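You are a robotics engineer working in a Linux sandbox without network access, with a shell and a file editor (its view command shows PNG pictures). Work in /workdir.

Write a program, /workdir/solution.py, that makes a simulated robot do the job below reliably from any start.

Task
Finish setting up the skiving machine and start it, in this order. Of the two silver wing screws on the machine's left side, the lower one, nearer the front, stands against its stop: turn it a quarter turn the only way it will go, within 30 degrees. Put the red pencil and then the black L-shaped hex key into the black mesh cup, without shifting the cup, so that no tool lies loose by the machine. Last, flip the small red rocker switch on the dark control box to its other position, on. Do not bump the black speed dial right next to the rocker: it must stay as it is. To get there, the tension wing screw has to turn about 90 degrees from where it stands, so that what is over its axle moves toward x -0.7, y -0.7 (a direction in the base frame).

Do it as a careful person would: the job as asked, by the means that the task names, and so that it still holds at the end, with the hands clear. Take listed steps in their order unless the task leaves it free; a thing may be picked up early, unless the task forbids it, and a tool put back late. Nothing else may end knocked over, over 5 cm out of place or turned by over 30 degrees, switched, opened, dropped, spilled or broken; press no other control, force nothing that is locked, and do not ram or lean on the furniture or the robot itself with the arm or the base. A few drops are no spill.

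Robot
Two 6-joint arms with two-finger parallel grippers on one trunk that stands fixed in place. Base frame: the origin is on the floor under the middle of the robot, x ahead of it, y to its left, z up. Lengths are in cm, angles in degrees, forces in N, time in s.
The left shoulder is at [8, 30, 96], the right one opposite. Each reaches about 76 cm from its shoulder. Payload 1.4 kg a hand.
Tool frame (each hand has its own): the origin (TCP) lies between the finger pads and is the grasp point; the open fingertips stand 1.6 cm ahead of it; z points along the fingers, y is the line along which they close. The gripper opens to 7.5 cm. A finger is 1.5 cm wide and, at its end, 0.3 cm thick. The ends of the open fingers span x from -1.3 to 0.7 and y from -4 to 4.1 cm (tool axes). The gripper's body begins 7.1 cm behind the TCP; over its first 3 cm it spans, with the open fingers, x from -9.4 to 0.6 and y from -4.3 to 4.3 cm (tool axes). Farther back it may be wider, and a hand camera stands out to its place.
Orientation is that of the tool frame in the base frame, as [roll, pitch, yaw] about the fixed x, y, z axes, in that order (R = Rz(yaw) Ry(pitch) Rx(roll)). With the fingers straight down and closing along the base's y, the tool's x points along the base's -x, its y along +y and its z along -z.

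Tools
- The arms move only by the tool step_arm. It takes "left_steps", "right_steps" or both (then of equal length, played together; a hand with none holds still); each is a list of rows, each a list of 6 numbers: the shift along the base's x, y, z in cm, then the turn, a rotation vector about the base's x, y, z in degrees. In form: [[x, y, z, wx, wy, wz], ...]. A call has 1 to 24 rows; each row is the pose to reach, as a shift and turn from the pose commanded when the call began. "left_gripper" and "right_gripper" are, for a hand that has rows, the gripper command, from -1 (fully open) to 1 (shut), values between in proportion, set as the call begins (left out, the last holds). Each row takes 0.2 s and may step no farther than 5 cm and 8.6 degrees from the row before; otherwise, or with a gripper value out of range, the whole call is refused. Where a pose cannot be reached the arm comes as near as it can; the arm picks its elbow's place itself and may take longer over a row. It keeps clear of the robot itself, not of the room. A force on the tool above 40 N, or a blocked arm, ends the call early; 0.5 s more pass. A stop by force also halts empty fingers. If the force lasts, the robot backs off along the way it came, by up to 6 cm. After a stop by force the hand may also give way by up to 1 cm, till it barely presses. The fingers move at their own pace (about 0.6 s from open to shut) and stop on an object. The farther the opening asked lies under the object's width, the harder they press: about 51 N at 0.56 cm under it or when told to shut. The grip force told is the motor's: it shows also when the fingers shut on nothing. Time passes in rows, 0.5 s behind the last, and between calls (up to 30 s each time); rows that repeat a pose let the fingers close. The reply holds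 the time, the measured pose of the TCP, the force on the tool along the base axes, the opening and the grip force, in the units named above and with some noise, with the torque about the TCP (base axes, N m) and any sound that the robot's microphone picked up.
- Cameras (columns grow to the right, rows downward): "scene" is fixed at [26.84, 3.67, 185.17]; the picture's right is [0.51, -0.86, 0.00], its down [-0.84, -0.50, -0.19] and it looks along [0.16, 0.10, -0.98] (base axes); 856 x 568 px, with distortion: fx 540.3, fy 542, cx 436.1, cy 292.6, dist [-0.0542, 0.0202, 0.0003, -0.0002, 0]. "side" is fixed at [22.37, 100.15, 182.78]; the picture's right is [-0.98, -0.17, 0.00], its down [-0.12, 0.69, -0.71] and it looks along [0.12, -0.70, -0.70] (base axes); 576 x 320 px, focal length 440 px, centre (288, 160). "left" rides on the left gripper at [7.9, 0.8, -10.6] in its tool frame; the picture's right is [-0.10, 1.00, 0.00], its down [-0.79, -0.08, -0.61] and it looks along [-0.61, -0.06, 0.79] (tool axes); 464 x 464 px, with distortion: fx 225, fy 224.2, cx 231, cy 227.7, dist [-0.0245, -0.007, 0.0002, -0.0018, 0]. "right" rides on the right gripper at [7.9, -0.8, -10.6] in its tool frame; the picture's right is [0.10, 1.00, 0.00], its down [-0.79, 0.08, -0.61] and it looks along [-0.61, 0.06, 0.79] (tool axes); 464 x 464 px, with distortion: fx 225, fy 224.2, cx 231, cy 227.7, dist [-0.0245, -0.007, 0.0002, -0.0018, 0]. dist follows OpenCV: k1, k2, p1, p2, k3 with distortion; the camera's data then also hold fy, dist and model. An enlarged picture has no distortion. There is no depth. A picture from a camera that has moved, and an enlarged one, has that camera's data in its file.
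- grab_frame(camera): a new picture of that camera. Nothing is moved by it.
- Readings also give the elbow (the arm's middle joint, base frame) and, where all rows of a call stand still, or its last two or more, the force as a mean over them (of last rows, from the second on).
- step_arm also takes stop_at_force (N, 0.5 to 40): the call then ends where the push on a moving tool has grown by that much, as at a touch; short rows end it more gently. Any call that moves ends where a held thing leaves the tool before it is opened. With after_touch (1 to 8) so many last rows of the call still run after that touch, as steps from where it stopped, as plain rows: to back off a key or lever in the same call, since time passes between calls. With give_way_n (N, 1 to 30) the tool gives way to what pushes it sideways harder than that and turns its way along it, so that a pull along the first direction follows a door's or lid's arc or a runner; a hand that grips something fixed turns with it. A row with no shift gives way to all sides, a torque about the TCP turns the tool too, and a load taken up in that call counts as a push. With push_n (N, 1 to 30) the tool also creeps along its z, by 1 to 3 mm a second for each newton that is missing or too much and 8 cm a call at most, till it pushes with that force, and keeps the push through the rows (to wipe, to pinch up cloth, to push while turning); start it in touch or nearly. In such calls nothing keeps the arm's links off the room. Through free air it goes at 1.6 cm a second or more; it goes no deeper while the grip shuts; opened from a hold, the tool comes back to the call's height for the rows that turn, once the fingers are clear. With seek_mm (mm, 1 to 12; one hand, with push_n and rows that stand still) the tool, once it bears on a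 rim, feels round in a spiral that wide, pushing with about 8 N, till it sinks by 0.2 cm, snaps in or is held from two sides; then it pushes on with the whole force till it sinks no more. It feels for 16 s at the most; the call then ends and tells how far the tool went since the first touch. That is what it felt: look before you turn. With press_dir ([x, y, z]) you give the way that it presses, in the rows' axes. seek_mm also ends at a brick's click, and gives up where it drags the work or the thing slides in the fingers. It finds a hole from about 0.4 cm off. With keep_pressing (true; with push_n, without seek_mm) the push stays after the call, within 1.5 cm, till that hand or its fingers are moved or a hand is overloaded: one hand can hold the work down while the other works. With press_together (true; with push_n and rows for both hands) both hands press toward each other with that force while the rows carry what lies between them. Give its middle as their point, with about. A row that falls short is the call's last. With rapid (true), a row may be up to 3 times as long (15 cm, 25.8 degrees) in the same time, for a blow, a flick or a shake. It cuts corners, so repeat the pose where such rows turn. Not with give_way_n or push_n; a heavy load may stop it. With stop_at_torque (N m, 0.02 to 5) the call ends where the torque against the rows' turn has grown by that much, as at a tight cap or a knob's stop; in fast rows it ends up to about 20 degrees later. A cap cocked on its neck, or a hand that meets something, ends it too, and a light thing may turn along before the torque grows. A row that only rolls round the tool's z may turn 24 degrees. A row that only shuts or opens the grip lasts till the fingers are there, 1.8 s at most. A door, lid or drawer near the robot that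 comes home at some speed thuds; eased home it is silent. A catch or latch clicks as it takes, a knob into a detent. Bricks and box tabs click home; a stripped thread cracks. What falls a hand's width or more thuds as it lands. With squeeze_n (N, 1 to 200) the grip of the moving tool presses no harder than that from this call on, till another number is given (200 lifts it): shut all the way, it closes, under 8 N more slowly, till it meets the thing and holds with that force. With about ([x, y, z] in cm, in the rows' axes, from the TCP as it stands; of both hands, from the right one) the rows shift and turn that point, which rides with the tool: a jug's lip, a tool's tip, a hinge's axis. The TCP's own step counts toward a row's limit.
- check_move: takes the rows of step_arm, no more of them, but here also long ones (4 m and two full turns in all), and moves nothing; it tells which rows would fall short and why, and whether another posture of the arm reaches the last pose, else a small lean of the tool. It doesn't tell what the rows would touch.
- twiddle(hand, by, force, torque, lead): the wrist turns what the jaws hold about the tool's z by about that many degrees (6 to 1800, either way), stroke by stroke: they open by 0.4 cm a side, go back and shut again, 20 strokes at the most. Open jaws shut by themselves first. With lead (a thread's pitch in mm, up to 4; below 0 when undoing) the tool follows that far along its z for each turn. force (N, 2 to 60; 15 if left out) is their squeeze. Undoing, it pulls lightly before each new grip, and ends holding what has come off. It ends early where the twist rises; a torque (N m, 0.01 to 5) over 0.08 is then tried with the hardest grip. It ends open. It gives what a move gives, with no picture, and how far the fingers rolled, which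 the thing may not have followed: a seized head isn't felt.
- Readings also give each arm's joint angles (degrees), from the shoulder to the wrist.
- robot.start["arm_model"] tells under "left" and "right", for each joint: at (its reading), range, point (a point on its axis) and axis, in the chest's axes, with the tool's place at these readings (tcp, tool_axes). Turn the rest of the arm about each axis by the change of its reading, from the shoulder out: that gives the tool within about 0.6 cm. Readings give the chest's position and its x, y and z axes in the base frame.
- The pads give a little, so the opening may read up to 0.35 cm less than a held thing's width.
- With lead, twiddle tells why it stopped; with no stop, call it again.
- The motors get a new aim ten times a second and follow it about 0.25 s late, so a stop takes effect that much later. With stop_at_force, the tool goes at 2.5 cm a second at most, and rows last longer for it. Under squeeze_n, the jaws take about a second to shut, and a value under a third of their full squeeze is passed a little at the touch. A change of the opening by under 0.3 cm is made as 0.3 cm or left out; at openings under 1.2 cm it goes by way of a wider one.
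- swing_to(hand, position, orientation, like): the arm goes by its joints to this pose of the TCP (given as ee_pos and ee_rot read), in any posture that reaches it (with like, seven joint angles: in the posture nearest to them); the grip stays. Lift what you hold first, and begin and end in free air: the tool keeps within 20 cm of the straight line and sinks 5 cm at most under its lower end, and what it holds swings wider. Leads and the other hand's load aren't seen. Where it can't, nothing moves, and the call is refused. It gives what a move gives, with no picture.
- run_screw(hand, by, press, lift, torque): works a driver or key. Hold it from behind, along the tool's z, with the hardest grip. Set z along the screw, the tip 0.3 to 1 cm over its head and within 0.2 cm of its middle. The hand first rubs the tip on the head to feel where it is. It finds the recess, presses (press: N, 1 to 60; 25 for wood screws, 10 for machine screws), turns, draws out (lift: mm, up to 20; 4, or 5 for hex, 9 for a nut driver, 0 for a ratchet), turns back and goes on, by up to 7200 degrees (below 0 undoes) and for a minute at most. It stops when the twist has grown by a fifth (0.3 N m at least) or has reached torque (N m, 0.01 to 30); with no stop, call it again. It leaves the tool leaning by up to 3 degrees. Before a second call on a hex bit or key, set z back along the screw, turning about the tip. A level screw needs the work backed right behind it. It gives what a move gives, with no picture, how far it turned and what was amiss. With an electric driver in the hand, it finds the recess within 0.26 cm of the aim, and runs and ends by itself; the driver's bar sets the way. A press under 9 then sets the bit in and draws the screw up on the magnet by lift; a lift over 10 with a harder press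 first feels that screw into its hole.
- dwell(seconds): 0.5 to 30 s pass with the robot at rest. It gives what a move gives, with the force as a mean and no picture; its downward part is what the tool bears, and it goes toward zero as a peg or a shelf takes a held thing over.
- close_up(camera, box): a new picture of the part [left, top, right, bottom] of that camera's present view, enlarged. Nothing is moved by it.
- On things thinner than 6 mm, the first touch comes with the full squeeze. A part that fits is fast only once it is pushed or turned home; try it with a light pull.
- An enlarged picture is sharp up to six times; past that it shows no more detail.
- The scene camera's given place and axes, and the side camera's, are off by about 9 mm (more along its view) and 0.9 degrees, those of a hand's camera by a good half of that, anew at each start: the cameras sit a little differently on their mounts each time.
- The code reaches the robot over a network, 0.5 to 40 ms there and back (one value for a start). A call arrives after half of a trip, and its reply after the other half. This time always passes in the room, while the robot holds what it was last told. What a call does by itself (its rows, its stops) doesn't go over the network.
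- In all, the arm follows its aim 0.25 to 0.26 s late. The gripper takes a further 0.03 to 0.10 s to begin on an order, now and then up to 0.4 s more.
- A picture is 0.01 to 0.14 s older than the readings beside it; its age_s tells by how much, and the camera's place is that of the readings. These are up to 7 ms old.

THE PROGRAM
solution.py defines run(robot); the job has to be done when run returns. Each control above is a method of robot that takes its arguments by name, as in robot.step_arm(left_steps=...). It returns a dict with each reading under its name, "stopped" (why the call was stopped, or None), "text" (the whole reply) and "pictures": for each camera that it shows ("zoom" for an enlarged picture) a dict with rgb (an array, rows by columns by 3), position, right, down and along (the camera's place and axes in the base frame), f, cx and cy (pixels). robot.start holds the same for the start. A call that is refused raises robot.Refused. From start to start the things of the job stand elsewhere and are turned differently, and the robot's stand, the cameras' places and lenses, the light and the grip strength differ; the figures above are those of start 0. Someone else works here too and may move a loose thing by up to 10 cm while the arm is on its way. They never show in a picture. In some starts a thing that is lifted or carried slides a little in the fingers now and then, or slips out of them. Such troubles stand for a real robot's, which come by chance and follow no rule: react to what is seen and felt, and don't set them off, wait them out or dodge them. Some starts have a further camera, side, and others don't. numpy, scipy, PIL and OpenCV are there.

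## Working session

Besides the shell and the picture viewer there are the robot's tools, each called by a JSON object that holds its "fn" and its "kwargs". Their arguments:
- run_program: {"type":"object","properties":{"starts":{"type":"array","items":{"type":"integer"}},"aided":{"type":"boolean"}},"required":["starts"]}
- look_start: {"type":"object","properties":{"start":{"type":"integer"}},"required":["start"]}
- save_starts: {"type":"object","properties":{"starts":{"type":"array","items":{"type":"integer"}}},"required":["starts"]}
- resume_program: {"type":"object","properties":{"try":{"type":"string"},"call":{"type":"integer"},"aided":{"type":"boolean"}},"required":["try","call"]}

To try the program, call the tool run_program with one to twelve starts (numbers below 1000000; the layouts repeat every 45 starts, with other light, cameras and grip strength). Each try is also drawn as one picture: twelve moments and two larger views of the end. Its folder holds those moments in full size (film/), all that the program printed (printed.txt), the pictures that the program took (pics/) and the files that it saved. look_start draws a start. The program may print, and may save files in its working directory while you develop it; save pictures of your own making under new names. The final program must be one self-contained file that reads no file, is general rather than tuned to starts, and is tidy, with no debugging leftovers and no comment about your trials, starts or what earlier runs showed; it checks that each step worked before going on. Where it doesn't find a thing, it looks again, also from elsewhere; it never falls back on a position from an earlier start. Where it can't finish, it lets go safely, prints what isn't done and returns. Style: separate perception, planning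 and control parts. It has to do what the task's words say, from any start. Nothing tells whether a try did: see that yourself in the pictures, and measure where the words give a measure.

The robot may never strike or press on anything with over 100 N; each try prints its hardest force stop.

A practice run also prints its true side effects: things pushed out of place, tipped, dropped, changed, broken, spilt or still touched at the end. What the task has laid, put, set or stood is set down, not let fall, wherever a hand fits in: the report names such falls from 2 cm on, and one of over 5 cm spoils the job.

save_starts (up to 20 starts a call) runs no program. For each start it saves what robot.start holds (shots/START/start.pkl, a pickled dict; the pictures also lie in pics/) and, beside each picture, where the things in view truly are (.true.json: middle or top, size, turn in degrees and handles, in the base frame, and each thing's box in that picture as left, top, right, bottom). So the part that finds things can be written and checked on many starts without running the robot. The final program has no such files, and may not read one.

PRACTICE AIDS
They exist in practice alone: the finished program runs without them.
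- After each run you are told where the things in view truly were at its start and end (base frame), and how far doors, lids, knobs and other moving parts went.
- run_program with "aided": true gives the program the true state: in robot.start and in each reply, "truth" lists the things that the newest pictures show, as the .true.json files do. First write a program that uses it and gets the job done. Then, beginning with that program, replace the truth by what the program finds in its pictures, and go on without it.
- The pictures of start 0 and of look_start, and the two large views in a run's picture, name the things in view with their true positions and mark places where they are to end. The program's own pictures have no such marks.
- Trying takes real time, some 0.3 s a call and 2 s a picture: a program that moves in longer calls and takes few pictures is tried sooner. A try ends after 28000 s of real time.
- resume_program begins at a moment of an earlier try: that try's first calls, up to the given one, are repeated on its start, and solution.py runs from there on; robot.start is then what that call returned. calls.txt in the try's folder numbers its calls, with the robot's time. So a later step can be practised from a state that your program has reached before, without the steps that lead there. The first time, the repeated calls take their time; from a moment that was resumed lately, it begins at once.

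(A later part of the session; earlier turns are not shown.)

```bash
cd /workdir && ls && ls dev src && wc -l src/* dev/*.py && cat src/a_geometry.py
```

```text
__pycache__
dev
mk.sh
pics
runs
shots
solution.py
src
start0
v
dev:
base.py
coll.py
coll2.py
common.py
e1.py
e2.py
e3.py
e4.py
e5.py
fine.py
harness.py
kin.py
lib.py
lines0.pkl
lines3d.py
model0.py
mont.py
mounts.pkl
poses1.pkl
sfm.py
sfm0.pkl
sfm1.pkl
sfm2.pkl
show.py
summ.py
t1.py
t2.py
t3.py
t4.py
t5.py
t6.py
t7.py
tk.py
util.py

src:
a_geometry.py
b_perception.py
c_planning.py
d_control.py
  190 src/a_geometry.py
  229 src/b_perception.py
  129 src/c_planning.py
  108 src/d_control.py
   45 dev/base.py
   34 dev/coll.py
    3 dev/coll2.py
   42 dev/common.py
   13 dev/e1.py
   23 dev/e2.py
   25 dev/e3.py
   48 dev/e4.py
   29 dev/e5.py
   42 dev/fine.py
   26 dev/harness.py
   55 dev/kin.py
   33 dev/lib.py
   80 dev/lines3d.py
    2 dev/model0.py
   13 dev/mont.py
   95 dev/sfm.py
    7 dev/show.py
   13 dev/summ.py
   14 dev/t1.py
   10 dev/t2.py
   28 dev/t3.py
   10 dev/t4.py
   40 dev/t5.py
   16 dev/t6.py
    8 dev/t7.py
    7 dev/tk.py
   44 dev/util.py
 1461 total
"""Finishes setting up the skiving machine and starts it.

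The left hand turns the tension wing screw, the pencil and the hex key are put
into the mesh cup, and the rocker is pressed to ON. Everything is found with
the hand cameras, and looked at again from close by before it is touched.

Lengths are in cm and angles in degrees. A pose is a 4 x 4 matrix, and most
functions also take stacks of poses.
"""
import itertools
from collections import namedtuple
from functools import cached_property

import cv2
import numpy as np
from scipy.optimize import least_squares
from scipy.spatial.transform import Rotation


class Failure(Exception):
    """A step of the job cannot be completed."""


# =============================================================================
# Geometry and kinematics
# =============================================================================

X, Y, Z = np.eye(3)
RANDOM = np.random.default_rng(0)


def shift(offset):
    offset = np.asarray(offset, float)
    pose = np.tile(np.eye(4), offset.shape[:-1] + (1, 1))
    pose[..., :3, 3] = offset
    return pose


def turn(axis, angle=1.0):
    """The rotation by the rotation vector axis * angle."""
    vector = np.asarray(axis, float) * np.asarray(angle, float)[..., None]
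    pose = shift(np.zeros_like(vector))
    matrices = Rotation.from_rotvec(vector.reshape(-1, 3), degrees=True).as_matrix()
    pose[..., :3, :3] = matrices.reshape(vector.shape[:-1] + (3, 3))
    return pose


def rotation_vector(pose):
    return Rotation.from_matrix(pose[..., :3, :3]).as_rotvec(degrees=True)


def disturbance(values):
    """The pose for six values: a shift and a rotation vector."""
    return shift(values[..., :3]) @ turn(values[..., 3:])


def six_values(pose):
    return np.concatenate([origin(pose), rotation_vector(pose)], axis=-1)


def inverse(pose):
    return np.linalg.inv(pose)


def origin(pose):
    return pose[..., :3, 3]


def transform(pose, points):
    """Points given in the frame of a pose (or of each of a stack), in the parent frame."""
    points = np.asarray(points, float)
    if points.ndim == 1:
        return pose[..., :3, :3] @ points + origin(pose)
    return points @ np.swapaxes(pose[..., :3, :3], -1, -2) + pose[..., None, :3, 3]


def length(vectors):
    return np.linalg.norm(vectors, axis=-1)


def unit(vectors):
    return vectors / np.maximum(length(vectors), 1e-9)[..., None]


def heading(vector):
    return np.degrees(np.arctan2(vector[..., 1], vector[..., 0]))


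def wrapped(angle, period=360):
    return (angle + period / 2) % period - period / 2


def combinations(*values):
    """One array per argument; together they run through all combinations."""
    return [grid.ravel() for grid in np.meshgrid(*values, indexing="ij")]


def attitude(azimuth, dip, roll):
    """The fingers point along azimuth, dip below level; at roll 0 the camera hangs underneath."""
    return turn(Z, azimuth) @ turn(Y, 90 + np.asarray(dip)) @ turn(Z, roll)


def between(start, end, fractions):
    """Poses on the straight way from start to end."""
    fractions = np.asarray(fractions, float)
    poses = turn(rotation_vector(end @ inverse(start)), fractions) @ start
    poses[..., :3, 3] = origin(start) + fractions[..., None] * (origin(end) - origin(start))
    return poses


def pose_distance(a, b):
    """The greater of the shift between poses and their turn, with 2 degrees counted as 1 cm."""
    return np.maximum(length(origin(a) - origin(b)), length(rotation_vector(b @ inverse(a))) / 2)


class Kinematics:
    """One arm: base yaw, shoulder, elbow, wrist pitch, wrist yaw and wrist roll."""

    SHOULDER_OFFSET, UPPER_ARM, FOREARM, FOREARM_BEND, WRIST = 2.0, 26.4, 25.22, 13.76, 7.4
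    TOOL = np.array([4.4, 0.0, 16.63])
    LOWEST = np.array([-148, -88, 22, -88, 2, -118])
    HIGHEST = np.array([173, 118, 175, 88, 178, 118])

    def __init__(self, hand):
        self.side = 1 if hand == "left" else -1
        self.base = np.array([6.0, 30.0 * self.side, 96.0])
        self.camera = np.array([7.9, 0.8 * self.side, -10.6])
        self.offsets = np.zeros(6)  # true joint angles less those that the motors read

    def links(self, joints):
        """The poses of the upper arm, the forearm, the wrist and the tool."""
        yaw, shoulder, elbow, pitch, sideways, roll = np.moveaxis(np.asarray(joints, float), -1, 0)
        upper = (shift(self.base) @ turn(Z, -self.side * yaw)
                 @ shift(self.SHOULDER_OFFSET * X) @ turn(Y, shoulder))
        fore = upper @ shift(self.UPPER_ARM * Z) @ turn(Y, elbow)
        wrist = fore @ shift(transform(turn(Y, -self.FOREARM_BEND), self.FOREARM * Z)) @ turn(Y, pitch)
        tool = (wrist @ shift(self.WRIST * Z) @ turn(X, -self.side * (sideways - 90))
                @ turn(Z, -self.side * roll) @ shift(self.TOOL))
        return upper, fore, wrist, tool

    def tool(self, joints):
        return self.links(joints)[-1]

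    def joints(self, poses):
        """The joint angles for tool poses; a pose out of reach gives an elbow below its limit."""
        centre = transform(poses, -self.TOOL) - self.base
        yaw = heading(centre)
        local = turn(Z, -yaw) @ poses
        sideways = np.degrees(np.arcsin(np.clip(local[..., 1, 2], -1, 1)))
        total = np.arctan2(local[..., 0, 2], local[..., 2, 2]) % (2 * np.pi)
        roll = heading((turn(X, sideways) @ turn(Y, -np.degrees(total)) @ local)[..., 0])
        out = length(centre[..., :2]) - self.SHOULDER_OFFSET - self.WRIST * np.sin(total)
        up = centre[..., 2] - self.WRIST * np.cos(total)
        first, second = self.UPPER_ARM, self.FOREARM
        bend = np.arccos(np.clip((out**2 + up**2 - first**2 - second**2) / (2 * first * second), -1, 1))
        lean = np.arctan2(out, up) - np.arctan2(second * np.sin(bend), first + second * np.cos(bend))
        shoulder, elbow = np.degrees(lean), np.degrees(bend) + self.FOREARM_BEND
        pitch = wrapped(np.degrees(total) - shoulder - elbow)
        return np.stack([-self.side * yaw, shoulder, elbow, pitch,
                         90 + self.side * sideways, -self.side * roll], axis=-1)

    def slack(self, joints):
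        """How far the joint nearest to a limit is from it."""
        lowest, highest = self.LOWEST + np.maximum(self.offsets, 0), self.HIGHEST + np.minimum(self.offsets, 0)
        return np.minimum(joints - lowest, highest - joints).min(axis=-1)

    def offset(self, poses, offsets):
        """Where tool poses come to lie when the joints are changed by offsets."""
        return self.tool(self.joints(poses) + offsets)

    def hand_balls(self, opening):
        """Balls (x, y, z, radius) that cover the gripper and its camera, in the tool frame."""
        finger = [(0.35, 0.15, 1.3, 0.35), (-0.3, 0.15, 1.3, 0.35), (0.2, 0.25, 0.2, 0.5), (-1.3, 0.25, 0.2, 0.5)]
        finger += [(x, 0.35, -1.4, 0.7) for x in (0.0, -1.4, -2.8)]
        finger += [(x, 0.7, -3.3, 1.0) for x in (-0.2, -2.3, -4.4)]
        finger += [(x, 1.1, -5.8, 1.45) for x in (-0.5, -3.1, -5.7, -8.3)]
        balls = [(x, side * (opening / 2 + y), z, r) for x, y, z, r in finger for side in (1, -1)]
        balls += [(x, y, -7.8, 1.2) for x in (-0.2, -3.0, -5.8, -8.6) for y in (-3.5, 0.0, 3.5)]
        balls += [(-4.4, 0.0, z, 3.2) for z in (-10.6, -13.6, -16.6)] + [(-8.2, 0.0, -9.6, 1.8)]
        balls += [(x, 0.1 * x * self.side, -12.1, r) for x, r in ((0.5, 1.0), (3.0, 1.0), (5.5, 1.0), (8.9, 1.9))]
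        return np.array(balls)

    def balls(self, joints, hand_balls):
        """The centres and radii of balls that cover the forearm, the wrist and the hand."""
        _, fore, wrist, tool = self.links(joints)
        on_fore = np.array([(-6.0, 0.0, z, 4.0) for z in (3, 8, 13, 18, 22)])
        on_wrist = np.array([(0, 0, 0, 4.0), (-4, 0, 3, 3.5), (-4, 0, 7.4, 3.7), (-7.5, 0, 7.4, 3.7)])
        parts = ((fore, on_fore), (wrist, on_wrist), (tool, hand_balls))
        centres = np.concatenate([transform(pose, part[:, :3]) for pose, part in parts], axis=-2)
        return centres, np.concatenate([part[:, 3] for _, part in parts])
```

```bash
cd /workdir && cat src/b_perception.py
```

```text
# =============================================================================
# Perception
# =============================================================================

class Picture:
    """A picture with its pinhole camera."""

    DIRECTIONS = 16

    def __init__(self, data):
        self.rgb = np.asarray(data["rgb"])
        self.size = self.rgb.shape[0]
        self.focal = float(data["f"])
        self.centre = np.array([data["cx"], data["cy"]], float)
        self.pose = shift(data["position"])
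        axes = np.column_stack([data["right"], data["down"], data["along"]])
        self.pose[:3, :3] = Rotation.from_matrix(axes).as_matrix()
        self.clear = np.ones(self.rgb.shape[:2], np.uint8)

    def project(self, points):
        """The pixels and the depths of points."""
        local = transform(inverse(self.pose), points)
        depth = local[..., 2]
        return self.centre + self.focal * local[..., :2] / np.maximum(depth, 0.1)[..., None], depth

    def hide(self, points):
        """Marks what lies behind the convex hull of points as not seen."""
        pixels, _ = self.project(points)
        cv2.fillConvexPoly(self.clear, cv2.convexHull(np.clip(pixels, -9999, 9999).astype(np.int32)), 0)

    def shows(self, pixels):
        inside = ((pixels > 2) & (pixels < self.size - 3)).all(axis=-1)
        column, row = np.moveaxis(np.clip(pixels, 0, self.size - 1).astype(int), -1, 0)
        return inside & (self.clear[row, column] > 0)

    @cached_property
    def gradient(self):
        """The gradient of the log brightness, in units of what makes a faint edge."""
        grey = cv2.GaussianBlur(self.rgb.astype(np.float32).mean(axis=2), (0, 0), 1.0)
        level = np.log(grey + 25)
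        gradient = np.dstack([cv2.Sobel(level, cv2.CV_32F, 1, 0), cv2.Sobel(level, cv2.CV_32F, 0, 1)]) / 8
        return gradient / max(0.008, 2.5 * np.percentile(length(gradient), 30))

    @cached_property
    def edge_distances(self):
        """For each direction of the gradient, every pixel's distance to such an edge."""
        across, down = (np.clip(100 * self.gradient[..., i], -3e4, 3e4).astype(np.int16) for i in (0, 1))
        edges = (cv2.Canny(across, down, 100, 200, L2gradient=True) > 0) & (self.clear > 0)
        direction, step = heading(self.gradient), 360 / self.DIRECTIONS
        others = [~edges | (np.abs(wrapped(direction - step * k)) > step) for k in range(self.DIRECTIONS)]
        return [cv2.distanceTransform(other.astype(np.uint8), cv2.DIST_L2, 3) for other in others]

    def edge_nearness(self, tolerance):
        """How much nearer each pixel is to an edge of each direction than its surroundings are."""
        maps = [np.exp(-(np.minimum(distance / tolerance, 5)) ** 2 / 2) for distance in self.edge_distances]
        width = int(10 * tolerance) + 10
        return np.array([near - 0.7 * cv2.blur(near, (width, width)) for near in maps]) * self.clear


def sample(image, pixels):
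    """An image's values at a table of pixels."""
    pixels = pixels.astype(np.float32)
    return cv2.remap(image, pixels[..., 0], pixels[..., 1], cv2.INTER_LINEAR, borderMode=cv2.BORDER_REPLICATE)


def right_of(directions):
    return directions[..., ::-1] * (-1, 1)


def points_along(edges, counts):
    """Evenly spread points on edges, each with a second point a little farther along."""
    index = np.repeat(np.arange(len(edges)), counts)
    fraction = np.concatenate([(np.arange(count) + 0.5) / count for count in counts])
    start, way = edges[index, 0], edges[index, 1] - edges[index, 0]
    points = start + fraction[:, None] * way
    return np.stack([points, points + 0.1 * unit(way)]), index


def rank_poses(picture, edges, poses, tolerance):
    """How well the edges of a model lie on those of the picture, at each of the poses."""
    sizes = length(edges[:, 1] - edges[:, 0])
    points, _ = points_along(edges, np.clip(np.sqrt(sizes).round().astype(int), 1, 4))
    nearness, scores = picture.edge_nearness(tolerance), []
    for part in np.array_split(poses, len(poses) // 2000 + 1):
        pixels, ahead = (picture.project(transform(part, p))[0] for p in points)
        direction = np.round(heading(right_of(ahead - pixels)) * picture.DIRECTIONS / 360).astype(int)
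        column, row = np.moveaxis(np.clip(pixels, 0, picture.size - 1).round().astype(int), -1, 0)
        seen = picture.shows(pixels)
        total = (nearness[direction % picture.DIRECTIONS, row, column] * seen).sum(axis=1)
        scores.append(total / np.sqrt(seen.sum(axis=1) + 10))
    return np.concatenate(scores)


def measure_edges(picture, edges, pose, reach):
    """Looks across a model's edges for the picture's edges.

    Gives the points tried, their normals in the picture, the offsets of what was
    found (nan for nothing) and the edges that the points belong to.
    """
    ends, depths = picture.project(transform(pose, edges))
    counts = np.clip(length(ends[:, 1] - ends[:, 0]) / 7, 1, 10).astype(int)
    points, index = points_along(edges, counts)
    points = transform(pose, points)
    (pixels, ahead), _ = picture.project(points)
    seen = picture.shows(pixels) & (depths[index].min(axis=1) > 2)
    points, pixels, normals = points[0, seen], pixels[seen], right_of(unit(ahead - pixels)[seen])
    if not seen.any():
        return points, normals, np.empty(0), index[seen]
    steps = np.arange(-reach - 1, reach + 2)
    gradient = sample(picture.gradient, pixels[:, None] + steps[:, None] * normals[:, None])
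    across = (gradient * normals[:, None]).sum(axis=-1)
    before, middle, after = across[:, :-2], across[:, 1:-1], across[:, 2:]
    is_edge = (middle >= before) & (middle > after) & (middle > 1) & (middle > 0.88 * length(gradient[:, 1:-1]))
    merit = is_edge * np.sqrt(np.abs(middle)) * np.exp(-(steps[1:-1] / reach) ** 2)
    best = np.arange(len(merit)), merit.argmax(axis=1)
    bend = np.minimum(before[best] - 2 * middle[best] + after[best], -1e-6)
    offsets = steps[1:-1][best[1]] + (before[best] - after[best]) / (2 * bend)
    return points, normals, np.where(is_edge[best], offsets, np.nan), index[seen]


Fit = namedtuple("Fit", "pose found share covariance")


def fit_edges(views, start, expected, doubt, reaches=(8, 6, 4, 3, 2, 2)):
    """Refines a model's pose on (picture, edges) pairs that were taken from one camera pose.

    The fit begins at start. It leans toward expected as far as the doubt about
    that (cm, degrees, at the camera) warrants.
    """
    camera, pose = views[0][0].pose, start
    stiffness = 1 / np.repeat(doubt, 3) ** 2
    for reach in reaches:
        slopes, offsets = [], []
        for picture, edges in views:
            points, normals, found, _ = measure_edges(picture, edges, pose, reach)
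            local = transform(inverse(camera), points)
            by_shift = np.column_stack([normals, -(normals * local[:, :2]).sum(axis=1) / local[:, 2]])
            by_shift *= picture.focal / local[:, 2:]
            slopes.append(np.hstack([by_shift, np.radians(np.cross(local, by_shift))]))
            offsets.append(found)
        tried = np.concatenate(offsets)
        slopes, offsets = np.vstack(slopes)[np.isfinite(tried)], tried[np.isfinite(tried)]
        strayed, step = six_values(inverse(camera) @ pose @ inverse(expected) @ camera), np.zeros(6)
        for _ in range(3):
            weighted = slopes.T * 0.25 / (1 + ((offsets - slopes @ step) / (0.4 * reach)) ** 2) ** 2
            covariance = np.linalg.inv(weighted @ slopes + np.diag(stiffness))
            step = covariance @ (weighted @ offsets - stiffness * strayed)
        pose = camera @ disturbance(step) @ inverse(camera) @ pose
    found = int((np.abs(offsets - slopes @ step) < 1.2).sum())
    return Fit(pose, found, found / max(len(tried), 1), covariance)


def best_fit(views, candidates, tolerance, expected, doubt):
    """Fits a model from the most promising of many candidate poses."""
    picture, edges = views[0]
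    marks = np.array([edges.min(axis=(0, 1)), edges.max(axis=(0, 1)), edges[0, 0]])
    leaders = candidates[np.argsort(-rank_poses(picture, edges, candidates, tolerance))[:300]]
    fits = []
    while len(leaders) and len(fits) < 8:
        first = leaders[0]
        fits.append(fit_edges(views, first, first if expected is None else expected, doubt))
        pixels, _ = picture.project(transform(leaders, marks))
        leaders = leaders[length(pixels - pixels[0]).max(axis=1) > 2 * tolerance]
    return max(fits, key=lambda fit: fit.found * fit.share)


def refind(views, expected, doubt):
    """Fits a model that is about at the expected pose."""
    camera = views[0][0].pose
    errors = disturbance(RANDOM.normal(size=(6000, 6)) * np.repeat(doubt, 3) * RANDOM.uniform(0.3, 1.3, (6000, 1)))
    return best_fit(views, camera @ errors @ inverse(camera) @ expected, 4, expected, doubt)


def finger_edges(opening):
    """The outline of both fingers as the hand camera sees it, in the tool frame."""
    corners = np.array([(0.76, 2.08, -4.8), (0.72, 0.64, -1.31), (0.69, 0.16, 1.49),
                        (0.43, 0.0, 1.62), (-0.71, -0.06, 1.32), (-4.59, 0.14, -3.2)]) + opening / 2 * Y
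    edges = np.stack([corners[:-1], corners[1:]], axis=1)
    return np.concatenate([edges, edges[:, ::-1] * (1, -1, 1)])


def hide_gripper(picture, tool, opening):
    finger = np.array([(1.0, -0.2, 2.0), (1.0, 0.6, 2.0), (-1, -0.2, 2.0), (-9.5, -0.3, -5), (1, -0.3, -6),
                       (1, 2.7, -5), (-9.5, 2.7, -5), (1, 2.7, -8)]) + opening / 2 * Y
    body = np.column_stack(combinations((1.2, -9), (-4.8, 4.8), (-5.3, -12)))
    for part in (finger, finger * (1, -1, 1), body):
        picture.hide(transform(tool, part))


class Calibration:
    """Works out the arms' joint offsets, the camera mounts and the machine's pose from sightings."""

    ARM_DOUBT = np.array([0.8, 2.5, 4, 4, 2.5, 2.5, 0.45, 0.45, 0.45, 0.3, 0.3, 0.3])
    MACHINE_DOUBT = np.array([10, 10, 0.5, 10])
    PLAY = np.diag(np.repeat((0.15, 0.3), 3) ** 2)

    def __init__(self, arms, machine):
        self.arms, self.first_guess, self.machine = arms, machine, machine
        self.doubt = np.concatenate([self.ARM_DOUBT] * len(arms) + [self.MACHINE_DOUBT])
        self.values = np.zeros(len(self.doubt))
        self.sightings = []

    def add(self, arm, fit, of_fingers=False):
        """Takes in a fit of the machine, or of the arm's own fingers, made at the arm's present pose."""
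        covariance = fit.covariance + self.PLAY * (0.01 if of_fingers else 1)
        weights = np.linalg.inv(np.linalg.cholesky(covariance))
        joints = None if of_fingers else arm.joints - arm.kinematics.offsets
        self.sightings.append((self.arms.index(arm), joints, inverse(arm.camera) @ fit.pose, weights))
        self.values = least_squares(self.misfit, self.values, loss="soft_l1", f_scale=2).x
        offsets, mounts, self.machine = self.unpack(self.values)
        for each, offset, mount in zip(self.arms, offsets, mounts):
            each.kinematics.offsets, each.mount = offset, mount

    def unpack(self, values):
        of_arms, of_machine = values[:-4].reshape(-1, 12), values[-4:]
        mounts = [arm.lens.pose @ disturbance(error) for arm, error in zip(self.arms, of_arms[:, 6:])]
        return of_arms[:, :6], mounts, self.first_guess @ shift(of_machine[:3]) @ turn(Z, of_machine[3])

    def misfit(self, values):
        offsets, mounts, machine = self.unpack(values)
        misfits = [values / self.doubt]
        for index, joints, seen, weights in self.sightings:
            expected = inverse(mounts[index])
            if joints is not None:
                expected = expected @ inverse(self.arms[index].kinematics.tool(joints + offsets[index])) @ machine
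            misfits.append(weights @ six_values(seen @ inverse(expected)))
        return np.concatenate(misfits)
```

```bash
cd /workdir && cat src/c_planning.py src/d_control.py
```

```text
# =============================================================================
# Planning
# =============================================================================

Block = namedtuple("Block", "pose half rounding")


def box(frame, x0, x1, y0, y1, z0, z1):
    low, high = np.array([x0, y0, z0]), np.array([x1, y1, z1])
    return Block(frame @ shift((low + high) / 2), (high - low) / 2, 0.0)


def rod(frame, start, end, radius):
    start, end = np.asarray(start, float), np.asarray(end, float)
    way = end - start
    dip = -np.degrees(np.arctan2(way[2], length(way[:2])))
    return Block(frame @ shift((start + end) / 2) @ attitude(heading(way), dip, 0), length(way) / 2 * Z, radius)


def robot_blocks():
    base = np.eye(4)
    return [box(base, -12, 15, -42, 42, 60, 90), box(base, -9, 5, -5, 5, 60, 200),
            rod(base, (6, 30, 88), (6, 30, 97), 6), rod(base, (6, -30, 88), (6, -30, 97), 6)]


def machine_blocks(machine):
    """The machine, and the space around it that the hands keep out of."""
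    body = [(-12.7, 24, -46, -4.7, -5.3, 5.2), (-9, 24, -46, -4.7, 0, 7.7), (-14.3, -4, -18, -4.1, 3.7, 6),
            (-17.5, -12, -32, -7, -5.3, 2.2), (-8.8, -6, -4.7, -1.7, 3.9, 6), (-0.5, 0.8, -4.7, -1.8, -0.9, 6.7),
            (4.5, 7.5, -4.7, -1.5, 1.7, 5.7), (-16, 3, -5, 0, -5.3, -4.3), (-7.5, 12, -24, -10, 4, 25),
            (-14, -3, -11, -6.5, 18, 23)]
    rods = [((-8.3, -2.5, 4.8), (-14.3, -2.7, 0), 0.8), ((-14.8, -2.7, -0.3), (-15.2, -2.7, -0.5), 1.4),
            ((-12.5, -2.7, -3.2), (-14.8, -2.7, -3.2), 1.3)]
    around = [(1.5, 10, 10, 52, -5.3, -2.6), (10, 22, 10, 36, -5.3, 9), (6, 22, 38, 54, -5.3, 23),
              (-20, 22, 54, 90, -5.3, 27), (22, 60, -100, 100, -5.3, 120), (-32, 22, -100, -60, -5.3, 14)]
    return [box(machine, *sides) for sides in body + around] + [rod(machine, *ends) for ends in rods]


class Space:
    """Where one arm, with its hand and what that holds, is clear of a set of blocks."""

    def __init__(self, kinematics, hand_balls, blocks):
        self.kinematics, self.hand_balls, self.blocks = kinematics, hand_balls, blocks

    def clearance(self, joints):
        centres, radii = self.kinematics.balls(joints, self.hand_balls)
        gaps = [(length(np.maximum(np.abs(transform(inverse(pose), centres)) - half, 0)) - radii).min(axis=-1) - rounding
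                for pose, half, rounding in self.blocks]
        return np.min(gaps, axis=0)

    def rate(self, poses):
        """The joint angles, the joint slack and the clearance of each of a stack of tool poses."""
        joints = self.kinematics.joints(poses)
        slack = self.kinematics.slack(joints)
        clearance = np.full(slack.shape, -np.inf)
        clearance[slack > 0] = self.clearance(joints[slack > 0])
        return joints, slack, clearance

    def route(self, start, goal, margin):
        """Joint waypoints from start to goal; near its ends the way may be as tight as they are."""
        ends = np.array([start, goal])
        room_at_ends = self.clearance(ends) - 0.2

        def is_free(joints):
            eased = room_at_ends + 0.08 * np.maximum(np.abs(joints[:, None] - ends).max(axis=-1) - 3, 0)
            return self.clearance(joints) >= np.minimum(margin, eased.min(axis=1))

        def connects(a, b):
            return is_free(np.linspace(a, b, int(np.abs(a - b).max() / 2) + 2)).all()

        if connects(start, goal):
            return [goal]
        stops = start + RANDOM.random((900, 1)) * (goal - start)
        stops += RANDOM.normal(size=(900, 6)) * RANDOM.uniform(5, 40, (900, 1))
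        stops = stops[self.kinematics.slack(stops) > 3]
        stops = stops[is_free(stops)]
        from_start, to_goal = [], []
        for stop in stops[np.argsort(length(stops - start) + length(stops - goal))][:250]:
            first, second = connects(start, stop), connects(stop, goal)
            if first and second:
                return [stop, goal]
            from_start += [stop] * bool(first)
            to_goal += [stop] * bool(second)
        for a, b in itertools.product(from_start[:15], to_goal[:15]):
            if connects(a, b):
                return [a, b, goal]
        return None


def plan_view(space, now, target, azimuth, dip, distance, margin, leeway=25):
    """Joint angles from which the hand camera sees target, from near the wished direction."""
    count = 4000
    off = RANDOM.normal(size=(count, 3)) * RANDOM.random((count, 1))
    dips = dip + leeway * off[:, 1]
    sight = (turn(Z, azimuth) @ turn(Y, 90 + dips) @ turn(X, leeway * off[:, 0])
             @ turn(Z, RANDOM.uniform(-180, 180, count)))
    camera = target - sight[:, :3, 2] * (distance * (1 + 0.2 * np.abs(off[:, 2:])))
    poses = shift(camera) @ sight @ turn(Y, 15) @ shift(-space.kinematics.camera)
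    joints, slack, clearance = space.rate(poses)
    cost = length(off) + length(joints - now) / 500 + np.maximum(12 - slack, 0) / 30
    cost[(slack < 3) | (clearance < margin)] = np.inf
    return joints[np.argmin(cost)] if np.isfinite(cost.min()) else None


Stroke = namedtuple("Stroke", "azimuth low high")


def pinch_pose(machine, azimuth, tilt, back=0.0):
    """The fingertips astride the screw's collar, turned by tilt about its axle; back draws them off."""
    return (machine @ shift(COLLAR) @ turn(Y, tilt) @ attitude(azimuth, 0, -90)
            @ shift((-0.4, 0, -1.1 - back)))


def plan_stroke(space, machine):
    """The widest turn about the screw's axle that the hand can make, or None."""
    tilts = np.arange(5, 66)
    for margin, least in ((1.2, 30), (0.8, 12), (0.5, 10), (0.3, 6)):
        strokes = []
        for azimuth in range(-42, -21):
            _, slack, clearance = space.rate(pinch_pose(machine, azimuth, tilts))
            usable = np.concatenate([[0], (slack > 0.5) & (clearance > margin), [0]])
            bounds = np.flatnonzero(np.diff(usable)).reshape(-1, 2)
            strokes += [Stroke(azimuth, tilts[first], tilts[last - 1]) for first, last in bounds]
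        widest = max(strokes, key=lambda stroke: stroke.high - stroke.low, default=None)
        if widest and widest.high - widest.low >= least:
            return widest
    return None


# =============================================================================
# Control
# =============================================================================

class Arm:
    """Moves one arm and works its gripper and camera. All poses are true ones, as far as calibrated."""

    MAX_ROWS, FULL_OPENING = 24, 7.5

    def __init__(self, robot, hand, readings):
        self.robot, self.hand, self.readings = robot, hand, readings
        self.kinematics = Kinematics(hand)
        self.command = self.motor_pose
        self.lens = Picture(robot.grab_frame(camera=hand)["pictures"][hand])
        self.lens.pose = self.mount = inverse(self.motor_pose) @ self.lens.pose
        self.load = np.empty((0, 4))

    def reading(self, name):
        return np.array(self.readings[f"{self.hand}_{name}"], float)

    @property
    def motor_pose(self):
        pose = shift(self.reading("ee_pos"))
        pose[:3, :3] = Rotation.from_euler("xyz", self.reading("ee_rot"), degrees=True).as_matrix()
        return pose

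    @property
    def joints(self):
        return self.kinematics.joints(self.motor_pose) + self.kinematics.offsets

    @property
    def pose(self):
        return self.kinematics.tool(self.joints)

    @property
    def aim(self):
        """The commanded pose, which the tool trails."""
        return self.kinematics.offset(self.command, self.kinematics.offsets)

    @property
    def camera(self):
        return self.pose @ self.mount

    @property
    def opening(self):
        return float(self.reading("grip_width"))

    def hand_balls(self, opening=None):
        return np.vstack([self.kinematics.hand_balls(self.opening if opening is None else opening), self.load])

    def play(self, joints, step, opening=None, rest=1, **options):
        """Commands a densely sampled way in rows step apart. Returns False if that was stopped early."""
        if opening is not None:
            options[f"{self.hand}_gripper"] = float(np.clip(1 - 2 * opening / self.FULL_OPENING, -1, 1))
        way = np.concatenate([[self.command], self.kinematics.tool(joints - self.kinematics.offsets)])
        travelled = np.concatenate([[0], np.cumsum(pose_distance(way[:-1], way[1:]))])
        marks = np.linspace(0, travelled[-1], int(travelled[-1] / step) + 2)[1:]
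        marks = [*np.searchsorted(travelled, marks - 1e-9), *[len(way) - 1] * rest]
        for first in range(0, len(marks), self.MAX_ROWS):
            poses = way[marks[first:first + self.MAX_ROWS]]
            rows = np.hstack([origin(poses) - origin(self.command), rotation_vector(poses @ inverse(self.command))])
            self.readings.update(self.robot.step_arm(**{f"{self.hand}_steps": rows.tolist()}, **options))
            if self.readings["stopped"]:
                self.command = way[np.argmin(pose_distance(way, self.motor_pose))]
                return False
            self.command = poses[-1]
        return True

    def follow(self, poses, step=1.5, **options):
        """Moves the aim through poses, on straight lines."""
        fractions = np.linspace(0, 1, 60)
        way = np.concatenate([between(a, b, fractions) for a, b in zip([self.aim, *poses], poses)])
        return self.play(self.kinematics.joints(way), step, **options)

    def swing(self, goal, step=3.8, **options):
        """Moves the aim on a straight line in joint space."""
        return self.play(np.linspace(self.kinematics.joints(self.aim), goal, 600), step, **options)

    def grip(self, opening, **options):
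        self.follow([self.aim], opening=opening, rest=5, **options)
        return self.opening

    def settle(self, goal, tolerance=0.15, tries=5):
        """Leads the soft joints until the tool really stands at goal."""
        wanted = self.kinematics.joints(goal)
        for _ in range(tries):
            if length(origin(self.pose) - origin(goal)) < tolerance:
                break
            if not self.swing(self.kinematics.joints(self.aim) + wanted - self.joints, step=1.0):
                return False
        return True

    def look(self, target=None, radius=None, hide_fingers=True):
        """A picture from the hand camera: all of its view, or what lies within radius of target."""
        size = self.lens.size
        corners = [0, 0, size, size]
        if target is not None:
            centre, depth = self.lens.project(transform(self.lens.pose @ inverse(self.camera), target))
            half = np.clip(radius * self.lens.focal / max(depth, 1), size / 14, size / 2)
            centre = np.clip(centre, half, size - half)
            corners = [int(round(value)) for value in (*(centre - half), *(centre + half))]
        picture = Picture(self.robot.close_up(camera=self.hand, box=corners)["pictures"]["zoom"])
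        picture.pose = self.camera
        if hide_fingers:
            hide_gripper(picture, self.pose, self.opening)
        return picture
```

```bash
cd /workdir && cat mk.sh dev/harness.py dev/common.py dev/e5.py dev/lib.py dev/util.py
```

```text
#!/bin/sh
# mk.sh PARTS...: library + harness + dev parts -> solution.py
cd /workdir; cat src/*.py dev/harness.py $(for p in "$@"; do echo dev/$p.py; done) > solution.py; python3 -m py_compile solution.py


import pickle
LOG=[]
class Spy:
    "records everything"
    def __init__(s,robot): s.r=robot; s.start=robot.start; s.Refused=robot.Refused; s.tag=''; s.last=None
    def __getattr__(s,name):
        f=getattr(s.r,name)
        def g(**kw):
            r=f(**kw)
            e=dict(kind=name,tag=s.tag,kw=kw,r={k:v for k,v in r.items() if k!='pictures'})
            if r.get('pictures'): e['pic']=list(r['pictures'].values())[0]; e['read']=s.last
            else: s.last=e['r']
            LOG.append(e); return r
        return g
def true_machine(tr):
    w=[t for t in tr if t['name']=='tension wing screw'][0]
    a=w['axis']; yaw=np.degrees(np.arctan2(a[1],a[0]))+90
    return shift(w['pivot'])@turn(Z,round(yaw))
def true_thing(tr,name):
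    t=[t for t in tr if t['name']==name]
    return t[0] if t else None
def run(robot):
    try: main(Spy(robot))
    finally: pickle.dump(LOG,open('log.pkl','wb'))
class Dev:
    def __init__(s,robot):
        s.robot=robot; rd=dict(robot.start); s.L,s.R=Arm(robot,'left',rd),Arm(robot,'right',rd); s.truth=list(robot.start['truth'])
        for A in (s.L,s.R):
            A.follow([shift(7*Z)@A.aim],step=3); A.swing(np.array([0,-10,68,78,90,0.]))
        for k,yaw in enumerate((35,-15)):
            s.L.swing(np.array([yaw,12,46,78,90,0.])); s.shot(f'sv{k}',s.L); s.shot(f'svz{k}',s.L,transform(s.L.pose,(-3,0,50)),35)
        s.M0=true_machine(s.truth); s.cup=np.array(true_thing(s.truth,'pen pot')['centre']); s.yaw=heading(s.M0[:3,0])
        LOG.append(dict(kind='M',M=s.M0,tag='M',cup=s.cup)); s.cal=Calibration([s.L,s.R],s.M0); s.n={s.L:0,s.R:0}
    def shot(s,tag,arm,X=None,r=None,**kw):
        s.robot.tag=tag; p=arm.look(X,r,**kw); s.robot.tag=''; s.truth=list(LOG[-1]['r'].get('truth') or [])+s.truth; LOG[-1]['camera']=arm.camera; LOG[-1]['machine']=getattr(getattr(s,'cal',None),'machine',None); return p
    def space(s,A,M=None,opening=None):
        M=s.cal.machine if M is None else M; c=s.cup
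        return Space(A.kinematics,A.hand_balls(opening),robot_blocks()+machine_blocks(M)+[box(M,-100,200,-200,200,-15,-5),box(M,-27,-17,-57,-44,-5,2),rod(np.eye(4),c-5*Z,c+2*Z,5.5)])
    def go(s,A,q,margin=2.5):
        if q is None: print('no pose'); return False
        w=s.space(A).route(A.joints,q,margin)
        if w is None: print('no route'); return False
        for x in w: A.swing(x)
        return True
    def view(s,A,X,az,dip,D,margin=3,**kw): return s.go(A,plan_view(s.space(A),A.joints,X,az,dip,D,margin,**kw))
    def fingers(s,A,tag):
        p=s.shot(tag,A,transform(A.pose,(0,0,-1.5)),7.5,hide_fingers=False)
        f=refind([(p,finger_edges(A.opening))],A.pose,(.45,.3))
        if f.share>.5: s.cal.add(A,f,True)
        return f
    def sight(s,A,tag,X,r,doubt):
        P=[s.shot(tag,A,X,r),s.shot(tag+'f',A)]
        f=refind([(p,MACHINE_EDGES) for p in P],s.cal.machine,doubt); d=six_values(inverse(s.cal.machine)@f.pose)
        if f.share>.3: s.cal.add(A,f)
        print(f'{tag} {f.share:.2f} {length(d[:3]):.2f}cm {length(d[3:]):.1f}d',end=' | ')
        return f
    def calibrate(s,A,views):
        for k,(X,az,dip,D,r) in enumerate(views):
            X=transform(s.cal.machine,X)
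            if s.view(A,X,s.yaw+az,dip,D,margin=5 if k<2 else 3):
                s.fingers(A,f'f{A.hand[0]}{k}'); s.sight(A,f'{A.hand[0]}{k}',X,r,(1.2,3.5) if k==0 else (.8,1.5))
        print(A.kinematics.offsets.round(1),six_values(inverse(s.M0)@s.cal.machine).round(2))
    def now(s,A,tag):
        s.shot(tag,A,origin(s.cal.machine),4); t=true_thing(LOG[-1]['r']['truth'],'tension wing screw')
        return round(t['now']+180,1) if t else None
LEFT_VIEWS=(((-4,-14,5),-25,35,45,28),((-4,-4,2),-45,30,30,17),((-1,-1,0),-85,15,18,8))
def main(robot):
    global RANDOM; RANDOM=np.random.default_rng(int(robot.start['pictures']['scene']['rgb'].sum()))
    D=Dev(robot);L=D.L
    D.calibrate(L,LEFT_VIEWS); D.shot('axial0',L,origin(D.cal.machine),2.5)
    L.grip(4.6); M=D.cal.machine
    S=plan_stroke(D.space(L),M); print(S)
    def P(pe,back=0): return pinch_pose(M,S.azimuth,pe,back)
    mid=(S.low+S.high)/2
    D.go(L,L.kinematics.joints(P(mid,4)))
    M=D.sight(L,'pre',transform(M,(-2,-2,1)),8,(.4,.8)).pose; S=plan_stroke(D.space(L,M),M); print(S)
    L.follow([P(mid,1.5)]);f=D.sight(L,'at',transform(M,(-2,-2,1)),8,(.3,.6)); M=f.pose;S=plan_stroke(D.space(L,M),M); print(S)
    L.follow([P(mid)],step=1)
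    n=int(np.ceil(90/(S.high-S.low-1)));lo=S.high-90/n-1;cur=mid
    for k in range(n):
        L.follow([P(pe) for pe in np.linspace(cur,S.high,8)[1:]],step=2.5)
        a=D.now(L,f'o{k}'); e=origin(inverse(P(S.high))@L.pose).round(1)
        L.grip(0,squeeze_n=15); L.grip(0); b=D.now(L,f'g{k}'); w=L.opening
        L.follow([P(pe) for pe in np.linspace(S.high,lo,8)[1:]],step=1.5); c=D.now(L,f's{k}')
        print(k,a,b,c,'w',w,L.opening,e,'F',L.reading('force'),L.readings['stopped']); cur=lo
        L.grip(4.6)
    L.follow([P(lo,5)]); L.grip(7.5)
    X=origin(D.cal.machine); D.view(L,X,D.yaw-85,15,18); D.shot('axial1w',L,X,8);D.shot('axial1wf',L); D.shot('axial1',L,X,2.5); print(D.now(L,'end'))
    D.go(L,np.array([-10,-10,68,78,90,0.]));R=D.R
    for k,(X,az,dip,d,r) in enumerate((((-6,-20,3),20,35,45,28),((-12,-12,0),0,40,32,18),((-12,-25,0),50,35,35,22),((-8,-16,3),-10,20,38,24))):
        X=transform(D.cal.machine,X)
        if D.view(R,X,D.yaw+az,dip,d,margin=5): D.shot(f'r{k}',R,X,r); D.shot(f'r{k}f',R); D.fingers(R,f'fr{k}')
    X=transform(D.cal.machine,(-22,-49,0))
    for k in range(2):
        if D.view(R,X,heading(X-R.kinematics.base)+k*30,45,28-8*k): D.shot(f'b{k}',R,X,12); D.shot(f'bf{k}',R)
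import sys,pickle,glob,time; sys.path.insert(0,'/workdir/dev')
from mont import mont
_src=''.join(open(f).read() for f in sorted(glob.glob('/workdir/src/*.py')))
exec(compile(_src,'lib_src','exec'))
np.set_printoptions(precision=2,suppress=True,linewidth=200)
def load(run): return pickle.load(open((glob.glob(f'/workdir/runs/{run}/log.pkl') or glob.glob(f'/workdir/runs/{run}*/log.pkl'))[0],'rb'))
def shots(run):
    L=load(run); return {e['tag']:e for e in L if 'pic' in e and e['tag']}
def bgr(p,gain=1.0):
    rgb=p.rgb if hasattr(p,'rgb') else p['rgb']
    return (255*(rgb[...,::-1]/255.)**(1/gain)).astype(np.uint8)
def draw(p,E,pose,scale=2,gain=1.3,labels=None,col=(0,255,0),im=None):
    if im is None: im=cv2.resize(bgr(p,gain),None,fx=scale,fy=scale,interpolation=cv2.INTER_CUBIC)
    uv,z=p.project(transform(pose,E)); uv=(uv+.5)*scale-.5
    for i,(e,d) in enumerate(zip(uv,z)):
        if d.min()<2 or np.abs(e).max()>5000: continue
        cv2.line(im,*[tuple(np.int32(x*16)) for x in e],col,1,cv2.LINE_AA,4)
        if labels is not None: cv2.putText(im,str(labels[i]),tuple(np.int32(e.mean(0))),0,.36,(0,0,255),1)
    return im
def read_pose(r,hand):
    M=shift(r[hand+'_ee_pos']); M[:3,:3]=Rotation.from_euler('xyz',r[hand+'_ee_rot'],degrees=True).as_matrix(); return M
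def hull_hide(p,e):
    hand=e['kw']['camera']; tool=read_pose(e['read'],hand); h=e['read'][hand+'_grip_width']/2
    for s in (1,-1):
        p.hide(transform(tool,[(x,s*(h+y),z) for x,y,z in ((1.2,-.4,2.2),(1.2,.8,2.2),(-9.5,-.6,-5),(1,-.4,-6),(1,3,-5),(-9.5,3,-5),(1,3,-8))]))
    p.hide(transform(tool,[(x,y,z) for x in (1.2,-9) for y in (-4.8,4.8) for z in (-5.3,-12)]))
def getpic(e):
    p=Picture(e['pic']); hull_hide(p,e); return p
RUNS=['008_start8']+[f'009_start{s}' for s in (0,22,1,5,13,31,20,11)]
def runM(run): return [e for e in load(run) if e['kind']=='M'][0]['M']
if __name__=='__main__':
    P=shots(sys.argv[1]); tags=sys.argv[4:] or list(P)
    mont([bgr(P[t]['pic']) for t in tags],'/workdir/v/a.png',int(sys.argv[2]),float(sys.argv[3]),tags)
import sys; sys.path.insert(0,'/workdir/dev')
from kin import *; from show import *; from mont import mont
import json,pickle
np.set_printoptions(precision=2,suppress=True,linewidth=200)
def start(s): return pickle.load(open(f'/workdir/shots/{s}/start.pkl','rb'))
def truth(s):
    th={}
    for c in ['scene','left','right','side']:
        try:
            for t in json.load(open(f'/workdir/shots/{s}/pics/000_{c}.true.json'))['things']: th.setdefault(t['name'],t)
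        except FileNotFoundError: pass
    return th
def bench_from(w):
    a=w['axis']; yaw=np.degrees(np.arctan2(a[1],a[0]))+90
    return T(rz(round(yaw)),(w['pivot'][0],w['pivot'][1],0))
def bench(s): return bench_from(truth(s)['tension wing screw'])
def ortho(p,B,z,xr,yr,res,C=None):
    xs=np.arange(xr[1],xr[0],-res); ys=np.arange(yr[1],yr[0],-res)
    X,Y=np.meshgrid(xs,ys,indexing='ij'); P=app(B,np.c_[X.ravel(),Y.ravel(),np.full(X.size,z)])
    uv=project(p,P,C).reshape(*X.shape,2).astype(np.float32)
    return cv2.remap(p['rgb'][...,::-1].copy(),uv[...,0],uv[...,1],cv2.INTER_CUBIC)
def grid(im,xr,yr,res,step=10):
    for x in range(int(np.ceil(xr[0]/step)*step),int(xr[1]),step):
        v=int((xr[1]-x)/res); cv2.line(im,(0,v),(im.shape[1],v),(0,200,255),1); cv2.putText(im,str(x),(2,v-2),0,.5,(0,0,255),2)
    for y in range(int(np.ceil(yr[0]/step)*step),int(yr[1]),step):
        u=int((yr[1]-y)/res); cv2.line(im,(u,0),(u,im.shape[0]),(0,200,255),1); cv2.putText(im,str(y),(u+2,14),0,.5,(0,0,255),2)
    return im
def plane_view(p,C,O,U,V,ur,vr_,res,step=1,gain=1.0,lines=True):
    "picture on the plane O+uU+vV; u to the right, v up"
    us=np.arange(ur[0],ur[1],res)+res/2; vs=np.arange(vr_[1],vr_[0],-res)-res/2
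    A,Bv=np.meshgrid(us,vs); P=np.array(O)+A.reshape(-1,1)*np.array(U,float)+Bv.reshape(-1,1)*np.array(V,float)
    uv=project(p,P,C).reshape(*A.shape,2).astype(np.float32)
    im=cv2.remap(p['rgb'][...,::-1].copy(),uv[...,0],uv[...,1],cv2.INTER_CUBIC)
    im=(255*(im/255.)**(1/gain)).astype(np.uint8)
    o=im.copy()
    for u in np.arange(np.ceil(ur[0]/step)*step,ur[1],step):
        c=int((u-ur[0])/res)
        if lines: cv2.line(o,(c,0),(c,im.shape[0]),(0,220,255),1)
        cv2.putText(im,f'{u:g}',(c+2,im.shape[0]-4),0,.4,(0,0,255),1);cv2.putText(o,f'{u:g}',(c+2,im.shape[0]-4),0,.4,(0,0,255),1)
    for v in np.arange(np.ceil(vr_[0]/step)*step,vr_[1],step):
        r=int((vr_[1]-v)/res)
        if lines: cv2.line(o,(0,r),(im.shape[1],r),(0,220,255),1)
        cv2.putText(im,f'{v:g}',(2,r-2),0,.4,(0,0,255),1);cv2.putText(o,f'{v:g}',(2,r-2),0,.4,(0,0,255),1)
    return cv2.addWeighted(im,.6,o,.4,0)
```

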